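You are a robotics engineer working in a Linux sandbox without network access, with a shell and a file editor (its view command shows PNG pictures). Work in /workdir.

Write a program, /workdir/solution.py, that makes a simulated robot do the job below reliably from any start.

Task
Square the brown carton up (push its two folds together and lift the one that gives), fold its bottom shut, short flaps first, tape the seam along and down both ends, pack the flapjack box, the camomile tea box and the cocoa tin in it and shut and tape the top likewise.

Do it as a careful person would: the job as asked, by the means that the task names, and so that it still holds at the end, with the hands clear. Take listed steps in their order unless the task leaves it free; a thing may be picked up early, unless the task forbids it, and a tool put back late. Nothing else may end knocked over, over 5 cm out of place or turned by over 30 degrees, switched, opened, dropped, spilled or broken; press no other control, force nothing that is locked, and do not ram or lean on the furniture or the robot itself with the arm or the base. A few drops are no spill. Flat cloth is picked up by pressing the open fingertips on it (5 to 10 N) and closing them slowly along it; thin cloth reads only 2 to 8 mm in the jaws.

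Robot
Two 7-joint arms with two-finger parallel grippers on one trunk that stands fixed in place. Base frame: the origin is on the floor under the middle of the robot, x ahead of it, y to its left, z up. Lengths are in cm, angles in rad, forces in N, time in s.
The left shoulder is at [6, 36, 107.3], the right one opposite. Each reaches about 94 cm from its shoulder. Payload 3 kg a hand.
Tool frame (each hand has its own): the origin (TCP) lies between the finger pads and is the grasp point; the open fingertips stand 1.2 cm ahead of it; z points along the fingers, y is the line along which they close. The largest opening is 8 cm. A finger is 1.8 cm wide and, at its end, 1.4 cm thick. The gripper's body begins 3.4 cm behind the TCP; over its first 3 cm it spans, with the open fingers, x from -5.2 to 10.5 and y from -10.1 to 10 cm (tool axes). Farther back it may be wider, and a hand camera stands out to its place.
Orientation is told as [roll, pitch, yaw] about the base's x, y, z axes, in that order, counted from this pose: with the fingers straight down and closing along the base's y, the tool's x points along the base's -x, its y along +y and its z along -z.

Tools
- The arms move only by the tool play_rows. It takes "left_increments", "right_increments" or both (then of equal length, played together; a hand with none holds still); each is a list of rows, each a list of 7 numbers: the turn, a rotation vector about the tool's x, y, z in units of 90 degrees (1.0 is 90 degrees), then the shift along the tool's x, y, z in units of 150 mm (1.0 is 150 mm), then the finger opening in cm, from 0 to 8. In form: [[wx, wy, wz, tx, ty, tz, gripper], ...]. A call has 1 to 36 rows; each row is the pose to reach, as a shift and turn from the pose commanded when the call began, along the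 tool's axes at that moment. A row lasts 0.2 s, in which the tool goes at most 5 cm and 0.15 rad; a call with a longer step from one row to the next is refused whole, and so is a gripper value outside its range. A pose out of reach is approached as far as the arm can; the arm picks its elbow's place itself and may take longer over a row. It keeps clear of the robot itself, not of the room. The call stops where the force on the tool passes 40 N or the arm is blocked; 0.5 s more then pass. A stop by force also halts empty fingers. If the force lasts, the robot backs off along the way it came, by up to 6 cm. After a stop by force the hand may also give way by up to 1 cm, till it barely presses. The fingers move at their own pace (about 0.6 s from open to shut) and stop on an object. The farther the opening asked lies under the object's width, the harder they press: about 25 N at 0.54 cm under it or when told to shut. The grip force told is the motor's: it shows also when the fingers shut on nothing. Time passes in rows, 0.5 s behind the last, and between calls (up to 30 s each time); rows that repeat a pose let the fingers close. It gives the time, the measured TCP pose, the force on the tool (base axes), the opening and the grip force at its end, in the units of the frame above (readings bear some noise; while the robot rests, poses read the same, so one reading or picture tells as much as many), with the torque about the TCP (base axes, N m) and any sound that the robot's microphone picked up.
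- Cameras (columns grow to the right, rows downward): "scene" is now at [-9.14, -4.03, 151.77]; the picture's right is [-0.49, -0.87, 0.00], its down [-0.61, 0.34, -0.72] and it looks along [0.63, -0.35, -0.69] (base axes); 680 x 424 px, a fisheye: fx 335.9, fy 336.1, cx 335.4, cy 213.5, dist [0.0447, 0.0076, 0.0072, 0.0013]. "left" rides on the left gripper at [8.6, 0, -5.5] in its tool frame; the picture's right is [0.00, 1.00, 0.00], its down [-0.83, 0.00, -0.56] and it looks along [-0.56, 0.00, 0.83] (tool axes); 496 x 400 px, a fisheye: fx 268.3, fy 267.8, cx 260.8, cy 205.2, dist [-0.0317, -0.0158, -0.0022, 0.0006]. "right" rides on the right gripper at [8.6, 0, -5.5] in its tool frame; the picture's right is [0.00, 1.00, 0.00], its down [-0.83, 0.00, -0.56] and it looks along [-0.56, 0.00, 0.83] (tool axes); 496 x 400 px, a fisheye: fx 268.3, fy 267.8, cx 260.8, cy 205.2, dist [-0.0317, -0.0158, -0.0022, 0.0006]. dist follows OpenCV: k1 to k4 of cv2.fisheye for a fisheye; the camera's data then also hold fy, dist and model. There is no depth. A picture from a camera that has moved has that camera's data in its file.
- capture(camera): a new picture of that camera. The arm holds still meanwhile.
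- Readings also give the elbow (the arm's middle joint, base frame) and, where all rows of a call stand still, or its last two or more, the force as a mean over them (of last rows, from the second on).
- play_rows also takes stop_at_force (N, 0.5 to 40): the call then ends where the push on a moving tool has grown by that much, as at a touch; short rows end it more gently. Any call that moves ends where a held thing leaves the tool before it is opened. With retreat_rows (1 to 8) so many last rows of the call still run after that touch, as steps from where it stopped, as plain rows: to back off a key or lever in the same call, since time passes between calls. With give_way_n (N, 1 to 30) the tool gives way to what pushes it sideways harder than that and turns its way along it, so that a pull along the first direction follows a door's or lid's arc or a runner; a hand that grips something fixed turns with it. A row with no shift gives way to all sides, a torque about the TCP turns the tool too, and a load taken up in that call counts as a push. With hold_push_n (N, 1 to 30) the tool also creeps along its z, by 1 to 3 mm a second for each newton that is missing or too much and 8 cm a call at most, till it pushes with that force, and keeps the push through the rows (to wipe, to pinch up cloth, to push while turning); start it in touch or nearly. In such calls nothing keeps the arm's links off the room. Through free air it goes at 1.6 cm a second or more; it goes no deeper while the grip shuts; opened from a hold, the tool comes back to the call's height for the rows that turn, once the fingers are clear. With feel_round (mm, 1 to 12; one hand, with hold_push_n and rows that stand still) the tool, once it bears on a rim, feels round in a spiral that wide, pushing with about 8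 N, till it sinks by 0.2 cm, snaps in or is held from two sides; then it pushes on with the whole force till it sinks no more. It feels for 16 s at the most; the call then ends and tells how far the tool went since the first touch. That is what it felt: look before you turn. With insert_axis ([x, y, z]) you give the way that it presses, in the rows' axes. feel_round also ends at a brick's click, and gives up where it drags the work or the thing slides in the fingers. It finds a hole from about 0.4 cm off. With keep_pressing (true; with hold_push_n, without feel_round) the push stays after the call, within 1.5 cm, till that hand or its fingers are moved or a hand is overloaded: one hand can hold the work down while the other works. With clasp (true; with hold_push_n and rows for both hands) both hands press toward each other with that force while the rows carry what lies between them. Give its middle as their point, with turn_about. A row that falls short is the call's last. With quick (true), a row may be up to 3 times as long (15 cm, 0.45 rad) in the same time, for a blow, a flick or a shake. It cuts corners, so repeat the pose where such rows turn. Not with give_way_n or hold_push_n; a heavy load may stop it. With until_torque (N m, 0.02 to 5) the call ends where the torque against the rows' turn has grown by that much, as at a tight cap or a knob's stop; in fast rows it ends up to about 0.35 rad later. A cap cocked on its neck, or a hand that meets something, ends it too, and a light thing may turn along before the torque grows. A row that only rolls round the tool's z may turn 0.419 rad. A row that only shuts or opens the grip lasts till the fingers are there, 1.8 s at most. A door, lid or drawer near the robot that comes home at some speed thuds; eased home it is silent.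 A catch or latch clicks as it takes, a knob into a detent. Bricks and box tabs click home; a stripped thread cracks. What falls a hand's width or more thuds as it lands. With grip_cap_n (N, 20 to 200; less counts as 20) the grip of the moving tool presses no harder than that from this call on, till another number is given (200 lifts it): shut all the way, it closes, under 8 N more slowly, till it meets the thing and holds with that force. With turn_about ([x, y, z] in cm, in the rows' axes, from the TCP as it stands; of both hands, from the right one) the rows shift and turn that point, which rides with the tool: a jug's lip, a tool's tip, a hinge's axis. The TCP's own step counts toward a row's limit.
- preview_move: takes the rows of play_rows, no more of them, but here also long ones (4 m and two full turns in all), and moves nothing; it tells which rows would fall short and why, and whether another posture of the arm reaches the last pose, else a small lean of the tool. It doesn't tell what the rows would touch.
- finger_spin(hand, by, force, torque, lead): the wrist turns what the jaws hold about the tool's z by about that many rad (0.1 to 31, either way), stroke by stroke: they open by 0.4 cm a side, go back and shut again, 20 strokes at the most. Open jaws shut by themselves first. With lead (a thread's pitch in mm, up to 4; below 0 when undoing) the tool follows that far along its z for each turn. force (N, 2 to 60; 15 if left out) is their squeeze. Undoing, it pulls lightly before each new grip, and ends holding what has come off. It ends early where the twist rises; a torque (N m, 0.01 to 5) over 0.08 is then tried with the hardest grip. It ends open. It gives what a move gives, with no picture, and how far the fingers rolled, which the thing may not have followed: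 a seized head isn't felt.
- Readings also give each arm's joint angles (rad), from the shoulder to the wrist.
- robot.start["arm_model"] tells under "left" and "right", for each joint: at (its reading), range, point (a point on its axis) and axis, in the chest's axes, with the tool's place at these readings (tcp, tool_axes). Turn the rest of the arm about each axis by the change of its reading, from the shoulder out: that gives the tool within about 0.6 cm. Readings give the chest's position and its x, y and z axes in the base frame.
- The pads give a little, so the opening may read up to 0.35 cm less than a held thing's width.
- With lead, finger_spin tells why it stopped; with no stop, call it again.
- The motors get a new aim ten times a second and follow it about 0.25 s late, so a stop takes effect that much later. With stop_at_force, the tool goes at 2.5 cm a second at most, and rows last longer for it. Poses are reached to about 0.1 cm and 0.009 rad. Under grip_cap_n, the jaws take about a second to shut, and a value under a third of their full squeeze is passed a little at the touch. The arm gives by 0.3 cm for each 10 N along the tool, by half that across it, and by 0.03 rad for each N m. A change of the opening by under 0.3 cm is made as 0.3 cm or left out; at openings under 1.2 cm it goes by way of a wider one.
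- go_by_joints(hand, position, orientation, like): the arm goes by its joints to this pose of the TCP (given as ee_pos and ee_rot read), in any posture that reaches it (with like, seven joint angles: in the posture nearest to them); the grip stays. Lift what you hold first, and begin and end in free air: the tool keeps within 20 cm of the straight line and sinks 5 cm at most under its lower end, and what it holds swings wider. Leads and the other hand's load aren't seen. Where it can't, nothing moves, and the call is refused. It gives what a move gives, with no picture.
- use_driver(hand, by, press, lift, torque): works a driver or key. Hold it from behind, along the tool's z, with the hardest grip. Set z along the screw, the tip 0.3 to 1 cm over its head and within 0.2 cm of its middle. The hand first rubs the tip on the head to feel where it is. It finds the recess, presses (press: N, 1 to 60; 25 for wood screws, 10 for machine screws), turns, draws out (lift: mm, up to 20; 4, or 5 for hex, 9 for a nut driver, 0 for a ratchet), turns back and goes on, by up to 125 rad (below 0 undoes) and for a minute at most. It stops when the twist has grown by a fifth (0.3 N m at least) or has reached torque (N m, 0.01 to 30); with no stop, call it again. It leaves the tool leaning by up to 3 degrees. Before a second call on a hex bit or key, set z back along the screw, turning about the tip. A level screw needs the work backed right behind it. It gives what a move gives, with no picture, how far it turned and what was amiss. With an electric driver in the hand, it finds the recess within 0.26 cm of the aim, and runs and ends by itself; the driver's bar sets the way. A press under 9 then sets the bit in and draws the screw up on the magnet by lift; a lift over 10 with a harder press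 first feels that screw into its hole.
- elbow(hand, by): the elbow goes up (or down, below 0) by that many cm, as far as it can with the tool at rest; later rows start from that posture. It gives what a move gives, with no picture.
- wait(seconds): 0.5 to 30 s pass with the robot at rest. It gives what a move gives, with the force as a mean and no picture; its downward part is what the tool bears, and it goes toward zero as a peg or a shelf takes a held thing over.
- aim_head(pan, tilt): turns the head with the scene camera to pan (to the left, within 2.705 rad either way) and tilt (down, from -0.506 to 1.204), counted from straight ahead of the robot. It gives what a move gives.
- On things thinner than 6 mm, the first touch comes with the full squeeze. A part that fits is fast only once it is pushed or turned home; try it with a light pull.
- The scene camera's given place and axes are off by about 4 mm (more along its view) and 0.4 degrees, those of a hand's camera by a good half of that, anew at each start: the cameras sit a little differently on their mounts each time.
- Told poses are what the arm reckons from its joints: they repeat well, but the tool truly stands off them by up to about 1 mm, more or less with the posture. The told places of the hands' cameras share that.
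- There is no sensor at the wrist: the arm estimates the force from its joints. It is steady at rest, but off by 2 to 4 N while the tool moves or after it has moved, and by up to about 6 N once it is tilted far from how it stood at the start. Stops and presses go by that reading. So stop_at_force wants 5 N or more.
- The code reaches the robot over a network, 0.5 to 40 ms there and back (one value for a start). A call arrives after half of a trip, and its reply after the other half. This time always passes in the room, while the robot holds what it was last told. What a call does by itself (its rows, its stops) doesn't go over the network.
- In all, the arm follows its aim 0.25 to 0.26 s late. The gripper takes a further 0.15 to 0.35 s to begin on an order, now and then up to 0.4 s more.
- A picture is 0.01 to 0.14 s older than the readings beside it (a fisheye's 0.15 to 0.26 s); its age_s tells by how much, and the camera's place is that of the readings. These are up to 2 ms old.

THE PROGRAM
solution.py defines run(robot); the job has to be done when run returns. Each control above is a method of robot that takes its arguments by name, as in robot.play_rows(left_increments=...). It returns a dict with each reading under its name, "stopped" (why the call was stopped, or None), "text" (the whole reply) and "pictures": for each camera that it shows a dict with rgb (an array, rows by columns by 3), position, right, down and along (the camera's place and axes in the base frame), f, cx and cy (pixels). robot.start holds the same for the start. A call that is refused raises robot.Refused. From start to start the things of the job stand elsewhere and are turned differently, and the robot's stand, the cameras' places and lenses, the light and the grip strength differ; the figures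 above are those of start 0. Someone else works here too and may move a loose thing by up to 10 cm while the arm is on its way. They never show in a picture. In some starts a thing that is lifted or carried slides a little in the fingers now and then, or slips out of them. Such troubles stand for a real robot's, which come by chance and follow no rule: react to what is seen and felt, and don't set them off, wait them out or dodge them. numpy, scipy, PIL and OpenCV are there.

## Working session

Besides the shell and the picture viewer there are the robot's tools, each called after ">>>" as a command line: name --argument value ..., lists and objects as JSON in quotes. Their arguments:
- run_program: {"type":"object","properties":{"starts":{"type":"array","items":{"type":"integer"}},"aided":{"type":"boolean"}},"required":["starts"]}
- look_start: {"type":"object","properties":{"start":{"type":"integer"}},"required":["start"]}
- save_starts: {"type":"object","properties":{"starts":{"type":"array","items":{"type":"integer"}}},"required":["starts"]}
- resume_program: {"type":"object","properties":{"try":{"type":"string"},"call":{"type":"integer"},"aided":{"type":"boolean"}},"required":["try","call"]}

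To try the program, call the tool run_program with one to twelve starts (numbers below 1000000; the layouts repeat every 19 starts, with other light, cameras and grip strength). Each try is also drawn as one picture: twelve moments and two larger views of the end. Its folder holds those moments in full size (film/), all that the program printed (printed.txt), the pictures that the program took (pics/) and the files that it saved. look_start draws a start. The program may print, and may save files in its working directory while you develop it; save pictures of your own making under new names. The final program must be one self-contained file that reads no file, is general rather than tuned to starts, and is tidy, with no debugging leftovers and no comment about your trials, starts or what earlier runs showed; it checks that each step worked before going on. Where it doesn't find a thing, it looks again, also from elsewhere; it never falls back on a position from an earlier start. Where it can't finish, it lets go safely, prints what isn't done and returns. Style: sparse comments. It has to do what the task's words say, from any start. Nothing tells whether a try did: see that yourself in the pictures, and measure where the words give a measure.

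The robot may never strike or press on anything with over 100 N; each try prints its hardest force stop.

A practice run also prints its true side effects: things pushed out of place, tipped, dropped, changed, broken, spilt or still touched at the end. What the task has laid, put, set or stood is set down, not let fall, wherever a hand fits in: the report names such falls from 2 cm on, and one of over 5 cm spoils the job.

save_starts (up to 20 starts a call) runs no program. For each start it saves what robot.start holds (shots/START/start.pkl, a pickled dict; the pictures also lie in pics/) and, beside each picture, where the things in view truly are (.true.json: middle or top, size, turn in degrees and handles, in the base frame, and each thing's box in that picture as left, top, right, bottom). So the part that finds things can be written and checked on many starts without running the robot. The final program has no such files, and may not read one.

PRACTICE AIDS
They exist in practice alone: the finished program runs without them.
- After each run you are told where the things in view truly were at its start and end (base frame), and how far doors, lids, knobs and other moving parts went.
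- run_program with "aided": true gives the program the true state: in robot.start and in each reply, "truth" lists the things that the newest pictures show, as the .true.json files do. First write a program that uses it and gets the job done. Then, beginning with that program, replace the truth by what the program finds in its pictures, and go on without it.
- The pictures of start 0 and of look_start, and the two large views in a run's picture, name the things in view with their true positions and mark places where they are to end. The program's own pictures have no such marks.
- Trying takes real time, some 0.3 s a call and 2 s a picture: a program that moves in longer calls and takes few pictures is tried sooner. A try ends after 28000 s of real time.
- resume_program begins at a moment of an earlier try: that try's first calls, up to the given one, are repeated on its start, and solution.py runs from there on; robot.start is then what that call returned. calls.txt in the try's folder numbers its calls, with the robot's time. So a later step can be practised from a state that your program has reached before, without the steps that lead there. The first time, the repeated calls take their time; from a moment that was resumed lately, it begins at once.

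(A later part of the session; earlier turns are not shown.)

```bash
cd /workdir && cat src/a_base.py
```

```text
"""Square up a flat carton, seal its bottom, pack three things and seal its top."""
from contextlib import suppress
from dataclasses import dataclass, field, replace

import cv2
import numpy as np
from scipy.spatial.transform import Rotation

# Lengths are in cm and angles in degrees.
X, Y, Z = np.eye(3)
HANDS = ('left', 'right')
OTHER = {'left': 'right', 'right': 'left'}
TABLE = 74.0
STRAIGHT_DOWN = np.diag([-1.0, 1.0, -1.0])
SHOULDER = {'left': np.array([6, 36, 107.3]), 'right': np.array([6, -36, 107.3])}
MIDDLE_YAW = {'left': -55, 'right': 45}


class Trouble(Exception):
    """A step did not go as planned."""


def require(condition, complaint):
    if not condition:
        raise Trouble(complaint)


def V(*values):
    return np.array(values, float)


def unit(v):
    return v / np.linalg.norm(v)


def cs(angle):
    return np.cos(np.radians(angle)), np.sin(np.radians(angle))


def toward(angle):
    return V(*cs(angle), 0)


def heading(v):
    return np.degrees(np.arctan2(v[1], v[0]))


def wrap(angle, middle=0, period=360):
    return (angle - middle + period / 2) % period + middle - period / 2


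def at_height(p, z):
    return V(p[0], p[1], z)


def apart(p, q):
    return np.hypot(p[0] - q[0], p[1] - q[1])


def rot(axis, angle):
    return Rotation.from_rotvec(unit(axis) * np.radians(angle)).as_matrix()


def turn_between(Ra, Rb):
    return Rotation.from_matrix(Ra.T @ Rb).as_rotvec()


def blend(Ra, Rb, share):
    return Ra @ Rotation.from_rotvec(turn_between(Ra, Rb) * share).as_matrix()


def frame(z, x):
    z = unit(z)
    x = unit(x - z * (x @ z))
    return np.column_stack([x, np.cross(z, x), z])


def down(yaw, pitch=0):
    """Fingers down; yaw 0 has the camera toward the robot, and pitch raises the camera."""
    return rot(Z, yaw) @ STRAIGHT_DOWN @ rot(Y, pitch)


def leaning(side, tilt, camera_below=True):
    """Fingers down, with the wrist leaning toward a side."""
    return down(heading(side) + 180, -tilt) if camera_below else down(heading(side), tilt)


def yaw_of(R):
    q = Rotation.from_matrix(R @ STRAIGHT_DOWN).as_quat()
    return 2 * np.degrees(np.arctan2(q[2], q[3]))


@dataclass
class Pose:
    p: np.ndarray
    R: np.ndarray
    gap: float = None

    def __add__(self, shift):
        return Pose(self.p + shift, self.R, self.gap)

    def __sub__(self, shift):
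        return self + -shift

    def at(self, z):
        return Pose(at_height(self.p, z), self.R, self.gap)

    def opened(self, gap):
        return Pose(self.p, self.R, gap)


def tip_at(point, R, edge=0.0, gap=0.0):
    """The pose that puts the fingertips, or their edge at tool x = edge, on a point."""
    return Pose(point - R @ V(edge, 0, 1.2), R, gap)


def spare_reach(hand, pose):
    wrist = pose.p - 21 * pose.R[:, 2] - SHOULDER[hand]
    along = wrist @ pose.R[:, 2]
    return 71 - np.hypot(along, np.linalg.norm(wrist - along * pose.R[:, 2]) - 8.8)


def within_reach(hand, pose):
    return pose + unit(at_height(SHOULDER[hand] - pose.p, 0)) * max(0, 4 - spare_reach(hand, pose))


class Arms:
    """Turns poses in the base frame into rows, and keeps track of what each hand was told."""

    def __init__(self, robot):
        self.robot, self.reply, self.settled = robot, robot.start, None
        self.aim = {h: self.measured(h).opened(8.0) for h in HANDS}
        self.held = dict.fromkeys(HANDS, 0.0)

    def measured(self, hand):
        R = Rotation.from_euler('xyz', self.reply[hand + '_ee_rot']).as_matrix()
        return Pose(V(*self.reply[hand + '_ee_pos']), R @ STRAIGHT_DOWN)

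    def force(self, hand):
        return V(*self.reply[hand + '_contact_force'])

    def width(self, hand):
        return self.reply[hand + '_width']

    def heard(self, sound):
        return any(sound in line for line in self.reply['text'].split('\n') if 'heard' in line)

    def sync(self, *hands):
        for h in hands:
            self.aim[h] = self.measured(h).opened(self.aim[h].gap)

    def row(self, hand, pose):
        aim = self.aim[hand]
        turn = turn_between(aim.R, pose.R) / (np.pi / 2)
        return [float(v) for v in (*turn, *(aim.R.T @ (pose.p - aim.p) / 15), pose.gap)]

    def path(self, hand, ways, step, turn):
        last, poses = self.aim[hand], []
        for way in ways:
            gap = last.gap if way.gap is None else way.gap
            count = int(np.ceil(max(0.1, np.linalg.norm(way.p - last.p) / step,
                                    np.linalg.norm(turn_between(last.R, way.R)) / turn)))
            poses += [Pose(last.p + (way.p - last.p) * k / count, blend(last.R, way.R, k / count), gap)
                      for k in range(1, count + 1)]
            last = poses[-1]
        return poses

    def play(self, ways, step=4.0, turn=0.14, **options):
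        paths = {h: self.path(h, w, step, turn) for h, w in ways.items()}
        count = max(map(len, paths.values()), default=0)
        paths = {h: p + p[-1:] * (count - len(p)) for h, p in paths.items()}
        for first in range(0, count, 36):
            part = {h: p[first:first + 36] for h, p in paths.items()}
            self.reply = self.robot.play_rows(
                **{h + '_increments': [self.row(h, pose) for pose in p] for h, p in part.items()}, **options)
            self.aim.update({h: p[-1] for h, p in part.items()})
            stopped = self.reply['stopped']
            if stopped:
                self.sync(*HANDS)
            self.check_holds()
            if stopped:
                require('as much as was asked' in stopped, stopped)
                return True
            for h in part:
                if h + ' hand out of reach' in self.reply['text']:
                    self.sync(h)
                    goal, got = part[h][-1], self.aim[h]
                    require(np.linalg.norm(goal.p - got.p) < 1.5 and
                            np.linalg.norm(turn_between(goal.R, got.R)) < 0.15, f'the {h} hand fell short')
        return False

    def check_holds(self):
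        for h in HANDS:
            lost = f'({h} hand): the held thing left' in (self.reply['stopped'] or '')
            if self.held[h] and (lost or self.width(h) < self.held[h] * 0.4):
                self.held[h] = 0.0
                self.sync(h)
                raise Trouble(f'a thing slipped out of the {h} hand')

    def move(self, hand, *ways, **options):
        return self.play({hand: ways}, **options)

    def both(self, left, right, **options):
        return self.play({'left': left, 'right': right}, **options)

    def touch(self, hand, pose, force=5, step=0.2):
        """Goes on till it feels something. A stop relaxes the other hand too, so that one presses again."""
        other = self.aim[OTHER[hand]]
        touched = self.move(hand, pose, step=step, stop_at_force=force)
        if np.linalg.norm(other.p - self.aim[OTHER[hand]].p) > 0.2:
            self.move(OTHER[hand], other)
        return touched

    def approach(self, hand, pose):
        """The last stretch toward a loose thing, which may not be where it was."""
        require(not self.touch(hand, pose, 8, 0.3), f'something is in the way of the {hand} hand')

    def unwound(self, hand, ways):
        """Adds poses so that the wrist turns the way round that its joint allows."""
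        last, poses = self.aim[hand], []
        for way in ways:
            a, b = (wrap(yaw_of(R), MIDDLE_YAW[hand]) for R in (last.R, way.R))
            for share in (1 / 3, 2 / 3) if abs(a - b) > 90 else ():
                tilt = blend(rot(Z, -a) @ last.R, rot(Z, -b) @ way.R, share)
                pose = Pose(last.p + (way.p - last.p) * share, rot(Z, a + (b - a) * share) @ tilt, way.gap)
                poses.append(within_reach(hand, pose))
            poses.append(way)
            last = way
        return poses

    def travel(self, step=4.0, **ways):
        """Goes through free air."""
        self.play({h: self.unwound(h, w) for h, w in ways.items()}, step=step)
        self.sync(*ways)

    def repose(self, hand, pose, joints):
        """Goes by the joints to a pose, in the posture nearest to the given one."""
        R = pose.R @ STRAIGHT_DOWN
        yaw = np.arctan2(R[1, 0], R[0, 0])
        R = rot(Z, -np.degrees(yaw)) @ R
        angles = np.arctan2(-R[1, 2], R[1, 1]), np.arctan2(-R[2, 0], R[0, 0]), yaw
        self.reply = self.robot.go_by_joints(hand=hand, position=pose.p.tolist(),
                                             orientation=[float(a) for a in angles], like=list(joints))
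        self.sync(hand)

    def off_posture(self, hand, joints):
        return np.abs(V(*self.reply[hand + '_joint angles']) - joints).max()

    def grip(self, hand, width, slack, force=200):
        self.move(hand, self.aim[hand].opened(0.0), grip_cap_n=force)
        require(abs(self.width(hand) - width) < slack, f'the {hand} hand missed its hold')
        self.held[hand] = self.width(hand)

    def release(self, hand, gap=8.0):
        self.held[hand] = 0.0
        self.move(hand, self.aim[hand].opened(min(gap, 8.0)))

    def picture(self, camera):
        if self.reply is not self.settled:
            self.reply = self.settled = self.robot.wait(seconds=0.5)
        return self.robot.capture(camera=camera)['pictures'][camera]
```

```bash
cd /workdir && cat src/b_things.py && sed -n 1,420p src/d_job.py
```

```text
TIN, FLAPJACK, TEA = 'cocoa tin', 'flapjack box', 'camomile tea box'
SIZES = {TIN: (5.4, 5.4, 5.6), FLAPJACK: (13.0, 4.6, 4.2), TEA: (11.0, 5.2, 4.8)}
TOPPLED_TIN = (5.4, 5.6, 5.4)
LYING, BOTTOM_UP, UPRIGHT = 'lying', 'bottom up', 'upright'
GUN_STANCES = ((0, 0), (180, 4), (-90, 21), (90, 7), (-90, -49))
HALF_LENGTH, HALF_WIDTH, WALL, FLAP, BOARD, TAPE = 11.0, 7.5, 11.1, 7.5, 0.35, 4.8


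@dataclass
class Block:
    """A thing's middle on the table, the heading of its length, and its length, width and height."""
    place: np.ndarray
    yaw: float
    size: tuple
    name: str = ''

    @property
    def round(self):
        return self.size == SIZES[TIN]

    def distance(self, points):
        """How far points are from the thing, or from the room under it."""
        local = np.abs((points - self.place) @ rot(Z, self.yaw))
        if self.round:
            outside = np.hypot(local[..., 0], local[..., 1]) - self.size[0] / 2
        else:
            outside = np.maximum(local[..., 0] - self.size[0] / 2, local[..., 1] - self.size[1] / 2)
        return np.maximum(outside, points[..., 2] - TABLE - self.size[2])


@dataclass
class Carton:
    """Lying, place is the middle of the wall underneath; standing, the middle of the footprint."""
    stance: str
    place: np.ndarray
    yaw: float
    skew: float = 87.0
    flaps: dict = field(default_factory=dict)
    taped: bool = False

    @property
    def along(self):
        return toward(self.yaw)

    @property
    def across(self):
        return toward(self.yaw + 90)

    @property
    def rim(self):
        """The height of the upper long flaps' hinges; the short flaps' lie one board lower."""
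        return TABLE + WALL + (FLAP + 0.05 if self.stance == BOTTOM_UP else 0.2)

    @property
    def shut(self):
        """Whether both long flaps lie farther down than they would stay by themselves."""
        return min(self.long_flaps) > 64

    @property
    def long_flaps(self):
        return [self.flaps.get(side, 0) for side in HANDS]

    def outward(self, side):
        return {'far': self.along, 'near': -self.along, 'left': self.across, 'right': -self.across}[side]

    def flap_point(self, side, angle, radius, proud=BOARD):
        """A point of an upper flap that is folded in by an angle, proud of its inner face."""
        half, hinge = (HALF_WIDTH, self.rim) if side in HANDS else (HALF_LENGTH, self.rim - BOARD)
        co, si = cs(angle)
        return at_height(self.place + self.outward(side) * (half - radius * si + proud * co),
                         hinge + radius * co + proud * si)

    def blocks(self):
        height = self.rim - TABLE
        if self.shut:
            return [Block(self.place, self.yaw, (23.5, 16.5, height + 1))]
        return [Block(self.place, self.yaw, (23.5, 16.5, height + FLAP)),
                Block(self.place, self.yaw, (22.5, 30, height + 4.5))]


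@dataclass
class Gun:
    """Place is under the handle just behind the roll; yaw points to the nose, which may rise; tilt is about its length."""
    place: np.ndarray
    yaw: float
    tilt: int = 0
    rise: int = 0

    @property
    def on_edge(self):
        return abs(self.tilt) == 90

    def point(self, ahead, left=0.0, height=0.0):
        return self.place + toward(self.yaw) * ahead + toward(self.yaw + 90) * left * cs(self.tilt)[0] + Z * height

    def blocks(self):
        if not self.on_edge:
            return []
        return [Block(self.point(7.6), self.yaw, (10.6, 5.2, 10.9)),
                Block(self.point(16 if self.rise > 0 else 0), self.yaw, (8, 5.2, 16 if self.rise > 0 else 21))]

    def lies_at(self, other):
        return apart(self.place, other.place) < 2.5 and abs(wrap(self.yaw - other.yaw)) < 8


LOOK_SIDE = {'left': 110, 'right': -70}
LOOK_JOINTS = {'left': (0.2, -0.2, 0.1, 2.3, 0.5, 0.8, -1.2), 'right': (-0.1, 0.35, 0.25, 1.6, 0.35, 1.3, -1.9)}
GUN_JOINTS = (-0.25, 0.7, 0, 1.6, 0, 0.9, 0)
REST_JOINTS = (0, 0, 0, 2, 0, 1.1, 0)
FLIP_JOINTS = (-0.45, 0.7, 0.55, 2.35, 2.1, 1.2, -3.1)
SURVEY = {'left': Pose(V(58, 12, 113), down(0), 8.0), 'right': Pose(V(58, -42, 113), down(0), 8.0)}
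LOOKOUTS = [('left', SURVEY['left']), ('right', SURVEY['right']),
            ('left', Pose(V(72, 22, 110), down(-80), 8.0)), ('right', Pose(V(72, -24, 110), down(80), 8.0)),
            ('left', Pose(V(56, 36, 110), down(0), 8.0))]
ASIDE = {'left': Pose(V(56, 26, 106), down(-30), 8.0), 'right': Pose(V(56, -42, 108), down(0), 8.0)}
SEAM_YAW = -28
GUN_READY = Gun(V(66, -44, TABLE), -100)
GUN_HEIGHT, GUN_PITCH, ROLLER = 2.9, 14, V(-18.2, -3.6, 0)
FAR_END = {BOTTOM_UP: ((-5, -70), (-3.5, -74), (-2, -78), (-0.1, -82)),
           UPRIGHT: ((-4.5, -65), (-3.6, -68), (-2.4, -72), (-1, -77), (-0.1, -80))}
# The short wall's angle; the push; the left tool's tilt, height and shift; the right tool's tilt, radius and shift.
SQUARING = V((6, 1.1, 9, 0.38, 0, 15, 15, 0), (13, 1.0, 9, 0.38, 0, 15, 15, 0), (20, 0.9, 9, 0.38, 0, 15, 15, 0),
             (30, 0.7, 15, 0.55, 0, 15, 15, 0), (45, 0.5, 28, 0.95, 0.2, 15, 14.8, 0.2),
             (60, 0.3, 40, 1.3, 0.3, 15, 14.6, 0.3), (75, 0.2, 47, 1.5, 0, 20, 14.4, 0.35),
             (85, 0.1, 56, 2.4, 0, 20, 14.2, 0.35), (92, 0.1, 61, 2.9, -0.3, 20, 14.1, 0.35))
# The hand's pitch, its offset along the thing, and its offset from the seam.
PACKING = {TIN: (22, 0.0, 1.3), TEA: (17, 1.3, 1.3), FLAPJACK: (10, 0.0, 0.0)}
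PACKING_DEPTH = 0.3


def hand_points(pose):
    half = pose.gap / 2
    points = [(0.9, half, 1.2), (-0.9, half, 1.2), (0.9, half + 1.4, 1.2), (-0.9, half + 1.4, 1.2),
              (0, half + 2.6, -2.4), (1.8, 10.1, -3.4), (-1.8, 10.1, -3.4), (1.8, 5, -3.4), (-1.8, 5, -3.4),
              (-5.2, 1.7, -4.2), (10.3, 1.3, -5), (7.7, 1.3, -4.5), (4, 4, -12), (-4, 4, -12)]
    points = np.array(points)
    return pose.p + np.vstack([points, points * V(1, -1, 1)]) @ pose.R.T


def clearance(pose, blocks):
    points = hand_points(pose)
    return min([b.distance(points).min() for b in blocks] + [points[:, 2].min() - TABLE + 0.5])


def can_take(hand, pose):
    middle = MIDDLE_YAW[hand]
    return spare_reach(hand, pose) > 1 and abs(wrap(yaw_of(pose.R), middle) - middle) < 140


def edge_press(angle):
    """How far to press on a flap's edge so that it follows the fingertip."""
    return np.interp(angle, (0, 8, 20, 40, 55, 82), (0.4, 0.5, 0.5, 0.35, 0.25, 0.1))


def gun_pose(roller, across, lean):
    """The hand's pose for a place of the gun's roller; at lean 0 the gun hangs straight down."""
    R = rot(across, -lean) @ frame(across, Z)
    return Pose(roller - R @ ROLLER, R @ rot(Y, GUN_PITCH))


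def gun_raised(gun, angle):
    """The hand's pose with the gun's tail raised and its nose still on the table."""
    co, si = cs(angle)
    return Pose(gun.point(0, 0, 19.4 * si + GUN_HEIGHT * co + (0.3 if angle else 0)),
                down(gun.yaw, angle + GUN_PITCH))


class Job:
    def __init__(self, robot):
        self.robot, self.arms, self.eyes = robot, Arms(robot), Eyes()
        self.items, self.inside, self.lookouts = {}, {}, list(LOOKOUTS)
        self.front = self.left_edge = self.carton = self.gun = self.gun_home = self.work = None

    # Looking

    def go(self, high=104, **poses):
        """Rises, goes across and comes down."""
        ways = {}
        for hand, pose in poses.items():
            now = self.arms.aim[hand]
            ways[hand] = [now.at(max(now.p[2], high)), pose.at(max(pose.p[2], high)), pose]
        self.arms.travel(**ways)

    def look_pose(self, hand, around):
        side = toward(LOOK_SIDE[hand])
        return Pose(at_height(around + side * 20, 108.6), leaning(side, 25), 8.0)

    def stand_back(self, hands=HANDS):
        poses = {h: self.look_pose(h, self.work) for h in hands}
        self.go(**poses)
        for h in hands:
            if self.arms.off_posture(h, LOOK_JOINTS[h]) > 0.6:
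                self.arms.repose(h, poses[h], LOOK_JOINTS[h])

    def view(self, camera):
        return View(self.arms.picture(camera), self.arms)

    def search(self, what, recognise, hands=HANDS):
        for hand, pose in self.lookouts:
            if hand in hands:
                self.go(**{hand: pose})
                found = recognise(self.view(hand))
                if found:
                    return found
        raise Trouble(f'the {what} is not to be seen')

    def see_carton(self, *stances, hands=HANDS):
        self.stand_back(hands)
        self.views = [self.view(h) for h in hands]
        self.carton = self.eyes.carton(self.views, self.carton, stances) or self.search(
            'carton', lambda view: self.eyes.carton([*self.views, view], self.carton, stances, 2), hands)
        return self.carton

    def survey(self):
        self.robot.aim_head(pan=-0.15, tilt=0.72)
        self.go(**SURVEY)
        views = [self.view(h) for h in HANDS]
        self.front, self.left_edge = self.eyes.table_edges(views)
        self.work = V(max(self.front + 9.5, 62), -3, TABLE)
        self.carton = self.eyes.flat_carton(views) or self.search('carton', lambda v: self.eyes.flat_carton([v]))
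        self.gun = self.eyes.gun(views[1]) or self.search('tape gun', self.eyes.gun)
        for name in SIZES:
            self.items[name] = self.eyes.item(views[0], name) or self.find_item(name)

    # The things to pack

    def find_item(self, name):
        self.items[name] = self.search(name, lambda view: self.eyes.item(view, name))
        return self.items[name]

    def see_item(self, name):
        self.items[name] = self.eyes.item(self.view('left'), name) or self.find_item(name)
        return self.items[name]

    def obstacles(self, name):
        others = [item for other, item in self.items.items() if other != name]
        return others + (self.carton.blocks() if self.carton.stance != LYING else [])

    def plan_hold(self, item, grips, depth):
        """The best hold on an item among (pitch, offset toward the camera), or None."""
        gap = min(8.0, item.size[1] + 2.6)
        holds = []
        for yaw in range(-180, 180, 30) if item.round else (item.yaw, item.yaw + 180):
            for pitch, offset in grips:
                if abs(offset) > item.size[0] / 2 - 2:
                    continue
                spot = item.place - toward(yaw) * offset + Z * (item.size[2] - depth)
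                pose = Pose(spot, down(yaw, pitch), gap)
                room = clearance(pose, self.obstacles(item.name))
                cost = abs(pitch) / 15 + abs(offset) / 2 + abs(wrap(yaw + 70)) / 150 - min(room, 2)
                cost += np.linalg.norm(turn_between(pose.R, self.arms.aim['left'].R)) / 6
                if room > 0.4 and can_take('left', pose):
                    holds.append((-cost, pose))
        return best(holds)[1] if holds else None

    def take(self, name, grips, depth, high):
        """Grips an item after a last look from just above it; gives None if no hold suits."""
        for _ in range(5):
            plan = self.plan_hold(self.items[name], grips, depth)
            if not plan:
                return None
            self.go(high, left=plan + Z * 9)
            item = self.see_item(name)
            plan = self.plan_hold(item, grips, depth)
            now = self.arms.aim['left']
            if plan and apart(plan.p, now.p) < 2.5 and np.linalg.norm(turn_between(plan.R, now.R)) < 0.6:
                self.arms.travel(left=[plan + Z * 5])
                self.arms.approach('left', plan)
                self.arms.grip('left', item.size[1], 0.9, force=20)
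                return plan
            self.lookouts.append(self.lookouts.pop(0))
        raise Trouble(f'the {name} does not stay put')

    def rake(self, name, high):
        """Draws an item that no hold reaches toward the arm, with the fingertips on its top."""
        for again in (True, False):
            item = self.items[name]
            way = unit(at_height(SHOULDER['left'] - item.place, 0))
            if self.carton.stance != LYING and apart(item.place, self.carton.place) < 25:
                way = unit(item.place - self.carton.place)
            ends = [item.place + toward(item.yaw) * k * (item.size[0] / 2 - 2.5) for k in (0, 0.5, -0.5, 1, -1)]
            poses = [tip_at(p + Z * item.size[2], leaning(way, 38), 0.9, 1.0) for p in ends]
            pose = next((p for p in poses if spare_reach('left', p) > 0), None)
            pose = pose or max(poses, key=lambda p: spare_reach('left', p))
            if again:
                self.go(high, left=pose + Z * 8 + way * 3)
                self.see_item(name)
        self.go(pose.p[2] + 6, left=pose + Z * 1.2)
        self.arms.move('left', pose - Z * 0.25, step=0.3)
        self.arms.move('left', pose - Z * 0.25 + way * 9, step=1.2)
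        self.items[name] = replace(self.items[name], place=self.items[name].place + way * 8)
        self.arms.travel(left=[pose + way * 9 + Z * 10])
        self.see_item(name)

    def slots(self):
        return [V(max(self.front + 7, 56) + 9.5 * k, min(self.left_edge - 8.5, 33), TABLE) for k in range(3)]

    def park(self, name, high):
        grips = [(pitch, offset) for pitch in (0, -12, -25, 20) for offset in (0, 3, -3)]
        for _ in range(3):
            hold = self.take(name, grips, 1.5, high)
            if hold:
                break
            self.rake(name, high)
        require(hold, f'the {name} is out of reach')
        self.set_aside(name, hold)

    def set_down(self, goal, gap):
        """Lowers what the left hand holds till it rests, and lets go."""
        rests = self.arms.touch('left', goal, 14, 0.3) or self.arms.touch('left', goal - Z * 1.2, 6)
        require(rests, 'nothing bears the load')
        self.arms.release('left', gap)

    def set_aside(self, name, hold):
        item, others = self.items[name], self.obstacles(name)
        spread = np.linspace(-7, 7, 8)[:, None] * Y
        slot = min(self.slots(), key=lambda s: apart(s, item.place) + 100 * sum(
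            b.distance(s + spread).min() < 5 for b in others))
        turn = rot(Z, -90 - yaw_of(hold.R))
        goal = Pose(slot + turn @ (hold.p - item.place) + Z * 0.1, turn @ hold.R)
        route = np.linspace(item.place, slot, 12)
        lift = Z * max([2] + [b.size[2] + 1.5 for b in others if b.distance(route).min() < 8])
        shut = hold.opened(0.0)
        self.arms.play({'left': self.arms.unwound('left', [shut + lift, goal + lift, goal + Z])}, step=3)
        self.set_down(goal, hold.gap)
        self.items[name] = replace(item, place=slot, yaw=90)
        self.arms.travel(left=[goal + Z * 9])

    def clear_table(self):
        """Sets the three things down in a row at the left, out of the carton's way."""
        self.go(right=ASIDE['right'])
        for _ in range(9):
            waiting = [item for item in self.items.values() if min(apart(item.place, s) for s in self.slots()) > 2]
            if not waiting:
                return
            item = min(waiting, key=lambda i: -i.place[1] + 50 * (not self.plan_hold(i, [(0, 0), (-25, 0)], 1.5)))
            try:
                self.park(item.name, 88)
            except Trouble as trouble:
                self.recover(trouble)
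                self.find_item(item.name)
        raise Trouble('the table is not clear')

    # Squaring the carton up

    def see_flat(self):
        middle = self.carton.place + self.carton.along * 7.5
        self.go(90, left=ASIDE['left'], right=Pose(at_height(middle - X * 6, 106), down(0), 8.0))
        self.carton = (self.eyes.flat_carton([self.view('right')]) or
                       self.search('carton', lambda view: self.eyes.flat_carton([view])))
        return self.carton

    def slide_flat(self):
        """Slides the flat carton to where both hands reach its folds."""
        gun_side = max(self.gun.point(7.6, 2.5)[1] + 5.4, self.gun.point(-11)[1], self.gun.point(19)[1])
        goal = Carton(LYING, V(66, np.clip(gun_side + 33, -10, -5), TABLE), -94)

        def pressing(flat, along, height, swing=90, pitch=0):
            return tip_at(flat.place + flat.along * along + Z * height, down(flat.yaw + swing, pitch),
                          0.9 if pitch else 0, 3.0)

        for _ in range(6):
            flat = self.see_flat()
            if apart(flat.place, goal.place) < 2.5 and abs(flat.yaw - goal.yaw) < 3.5:
                return flat
            reach = next((k for k in (21, 18, 15) if (flat.place + flat.along * k)[0] > self.front + 3), 12)
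            spots, end = {'left': (-6, 0.55, -36 - (flat.yaw + goal.yaw) / 2, -18), 'right': (reach, 0.9)}, goal
            if spare_reach('left', pressing(flat, *spots['left'])) < 2:
                middle = flat.place + flat.along * 7.5
                shift = V(min(0, 65 - middle[0]), goal.place[1] - 7.5 - middle[1], 0)
                ends = [replace(flat, place=flat.place + shift + V(-0.3, 1, 0) * k) for k in range(12)]
                end = next((e for e in ends if spare_reach('left', pressing(e, *spots['left'])) > 4), ends[-1])
                spots = {'right': (7.5, 0.9)}
            stages = [replace(flat, place=flat.place + (end.place - flat.place) * k,
                              yaw=flat.yaw + (end.yaw - flat.yaw) * k) for k in np.linspace(0, 1, 9)]
            ways = {h: [pressing(stage, *spot) for stage in stages] for h, spot in spots.items()}
            self.go(90, **{h: w[0] + Z * 1.5 for h, w in ways.items()})
            self.arms.play({h: w[:1] for h, w in ways.items()}, step=0.4)
            self.arms.play(ways, step=1.5, turn=0.06)
            self.arms.play({h: [w[-1] + Z * 3] for h, w in ways.items()})
            self.carton = end
        raise Trouble('the flat carton does not slide into place')

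    def push_folds(self, tube):
        """Pushes the two folds together and follows the one that rises."""
        A, c, a = self.arms, tube.place, tube.along
        left_fold, hinge = c - a * HALF_LENGTH, c + a * HALF_LENGTH + Z * BOARD

        def squeezing(angle, slack=0.0):
            push, tilt, height, shift, right_tilt, radius, right_shift = (
                np.interp(angle, SQUARING[:, 0], column) for column in SQUARING.T[1:])
            co, si = cs(angle)
            return (tip_at(left_fold + a * (push + shift - slack) + Z * height, leaning(-a, tilt, False), 0.9, 4.0),
                    tip_at(hinge + a * (radius * co + right_shift - push + slack) + Z * radius * si,
                           leaning(a, right_tilt, False), 0.9, 4.0))

        first = tube.skew if tube.skew > 8 else 2
        left, right = squeezing(first, 2.2)
        self.go(94, left=left + Z * 2, right=right + Z * 2)
        A.both([left], [right], step=0.5)
        self.carton = replace(tube, skew=30)
        A.both(*zip(squeezing(first)), step=0.3)
        require(A.force('left') @ a - A.force('right') @ a < -8 or first > 8, 'the fingers missed the folds')
        for angle in SQUARING[SQUARING[:, 0] > first, 0]:
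            A.both(*zip(squeezing(angle)), step=1.0, turn=0.06)
        A.move('left', A.aim['left'] - a * 3 + Z * 5)

    def fold_first_flap(self, tube):
        """Holds the open tube down and folds a short bottom flap in, which keeps it square."""
        A, c, a, b = self.arms, tube.place, tube.along, tube.across
        press = tip_at(c - a * 7 + Z * 15.35, down(heading(b)), gap=6.0)
        A.travel(left=[A.aim['left'].at(96) - a * 5, press + Z * 4 - a * 5, press + Z * 1.2])
        A.move('left', press - Z * 0.6, step=0.4)
        require(A.force('left')[2] > 7, 'the carton did not open')
        A.move('right', A.aim['right'] + Z * 3 + a * 3, step=1)

        def pushing(angle, radius, swing):
            co, si = cs(angle)
            fingers = b * cs(swing)[1] - a * cs(swing)[0]
            stand_off = BOARD + 1.4 * abs(cs(angle - swing)[1])
            point = c + a * 10.65 - b * 5.2 + Z * 10 - (b * co + a * si) * radius + (a * co - b * si) * stand_off
            return tip_at(point, frame(fingers, Z))

        start = pushing(-15, 5.5, 0)
        A.travel(right=[A.aim['right'].at(96) + a * 10, start + Z * 10 + a * 4, start])
        stroke = [pushing(*w) for w in ((10, 5.5, 0), (30, 5.5, 5), (50, 5.5, 10), (70, 5, 18), (90, 4.5, 25))]
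        A.move('right', *stroke, pushing(96, 4.2, 30), step=1.0)
        A.move('left', press + Z * 3, step=0.6)
        A.move('right', *stroke[::-1], start + a * 6, step=1.5)
        self.carton = replace(tube, skew=87)

    def stand_up(self, tube):
        """Pinches a corner of the upper bottom flap and tips the tube onto its top flaps."""
        A = self.arms
        lying = np.column_stack([tube.along, tube.across, Z])
        standing = np.column_stack([-Y, -Z, X])
        co, si = cs(tube.skew)
        middle = tube.place + tube.along * 7.5 * co + Z * (7.5 * si + 0.2)
        corner, fingers = V(8.5 + 7.5 * co, -11.5, 7.5 * si + BOARD), frame(V(-1, 1, 0), V(-1, -1, 0))
        pinch = Pose(middle + lying @ corner, lying @ fingers, 4.0)
        self.go(left=ASIDE['left'].at(110))
        self.go(right=Pose(pinch.p + tube.along * 12 + Z * 8, down(-90, 45), 4.0))
        A.travel(right=[Pose(pinch.p + tube.along * 10 - tube.across * 3, frame(-tube.along, Z)),
                        pinch - pinch.R[:, 2] * 6])
        A.move('right', pinch, step=1)
        A.grip('right', BOARD, 0.2)
        goal, ways = V(66, -10, TABLE), []
        for share in np.linspace(0, 1, 10):
            R = blend(np.eye(3), standing @ lying.T, share) @ lying
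            height = 13.05 * abs(R[2, 1]) + 7.7 * abs(R[2, 2]) + 1.0 + 1.5 * share
            ways.append(Pose(at_height(middle + (goal - middle) * share, TABLE + height) + R @ corner, R @ fingers))
        self.carton = Carton(BOTTOM_UP, goal, -90)
        A.move('right', *ways, step=2, turn=0.09)
        A.touch('right', ways[-1] - Z * 2.5, 12, 0.3)
        A.release('right', 4.0)
        A.travel(right=[A.aim['right'] - ways[-1].R[:, 2] * 7])

    def square_up(self):
        for _ in range(6):
            tube = self.slide_flat() if self.carton.skew < 8 else self.see_carton(LYING, BOTTOM_UP)
            if tube.stance == BOTTOM_UP:
                return
            if tube.skew > 72:
                self.stand_up(tube)
            else:
                self.push_folds(tube)
                self.fold_first_flap(tube)
        raise Trouble('the carton does not stand')

    def bring_to_place(self, box):
        """Turns and slides the open carton by a long flap to where both arms can work on it."""
        A = self.arms
        for _ in range(4):
            turn = wrap(SEAM_YAW - box.yaw)
            if apart(box.place, self.work) < 1.8 and abs(turn) < 3.5:
                return box
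            angle = box.flaps['right']
            pinch = Pose(box.flap_point('right', angle, FLAP - 1.2, BOARD / 2),
                         rot(box.along, -angle * (abs(angle) > 5)) @ down(box.yaw), 4.0)
            self.go(left=ASIDE['left'].at(110))
            self.go(106, right=pinch - pinch.R[:, 2] * 4)
            A.move('right', pinch, step=1.5)
            A.grip('right', BOARD, 0.2)
            ways = [Pose(box.place + (self.work - box.place) * k + rot(Z, turn * k) @ (pinch.p - box.place),
                         rot(Z, turn * k) @ pinch.R) for k in np.linspace(0, 1, 7)]
            self.carton = replace(box, place=self.work, yaw=SEAM_YAW)
            A.move('right', *[w + Z * 0.3 for w in ways], ways[-1], step=2, turn=0.1)
            A.release('right', 4.0)
            A.travel(right=[ways[-1] + Z * 6])
            box = self.see_carton(box.stance)
        raise Trouble('the carton does not stay in its place')

    # Folding

    def fold_short_flap(self, box, side):
        """Starts the flap by its edge, then bends it well in, since it springs back."""
        hand = 'right' if side == 'far' else 'left'
        out, beside = box.outward(side), box.outward(hand)
        R = leaning(beside, -8)

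        def by_edge(angle, press):
            return tip_at(box.flap_point(side, angle, FLAP, 0.25) + beside * 3.3 - Z * press, R, -0.9)

        def by_face(angle, press):
            corner = 1.4 * np.clip((90 - angle) / 5, -1, 1)
            spot = box.flap_point(side, angle, 4.5 + corner) + out * corner
            return tip_at(spot + beside * 3.3 - Z * press, R, -0.9)

        rest, high = box.flaps[side], box.rim + 13
        self.go(**{OTHER[hand]: ASIDE[OTHER[hand]].at(110)})
        if rest < 25:
            self.go(high, **{hand: by_edge(rest, -1.2)})
            self.arms.move(hand, *[by_edge(a, edge_press(a)) for a in np.linspace(rest, 92, 12)], step=0.6)
            back = ((75, 0), (55, 0), (40, -0.3), (30, -1))
            self.arms.move(hand, *[by_edge(*w) for w in back], by_face(30, -0.5), step=1.5)
        else:
            self.go(high, **{hand: by_face(min(rest, 50) - 8, -1)})
        self.arms.move(hand, *[by_face(a, 0.15) for a in (45, 55, 70, 85, 95, 108, 122)], step=0.7)
        self.arms.move(hand, *[by_face(a, 0) for a in (105, 95, 85, 70, 55)], by_face(55, -9), step=1.5)

    def bend_out(self, box, angle):
        """Bends both long flaps outward at once, so that the carton stays where it is."""
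        def bending(side, angle):
            return tip_at(box.flap_point(side, angle, 6, 0), leaning(box.outward(side), 8), 0.9)
```

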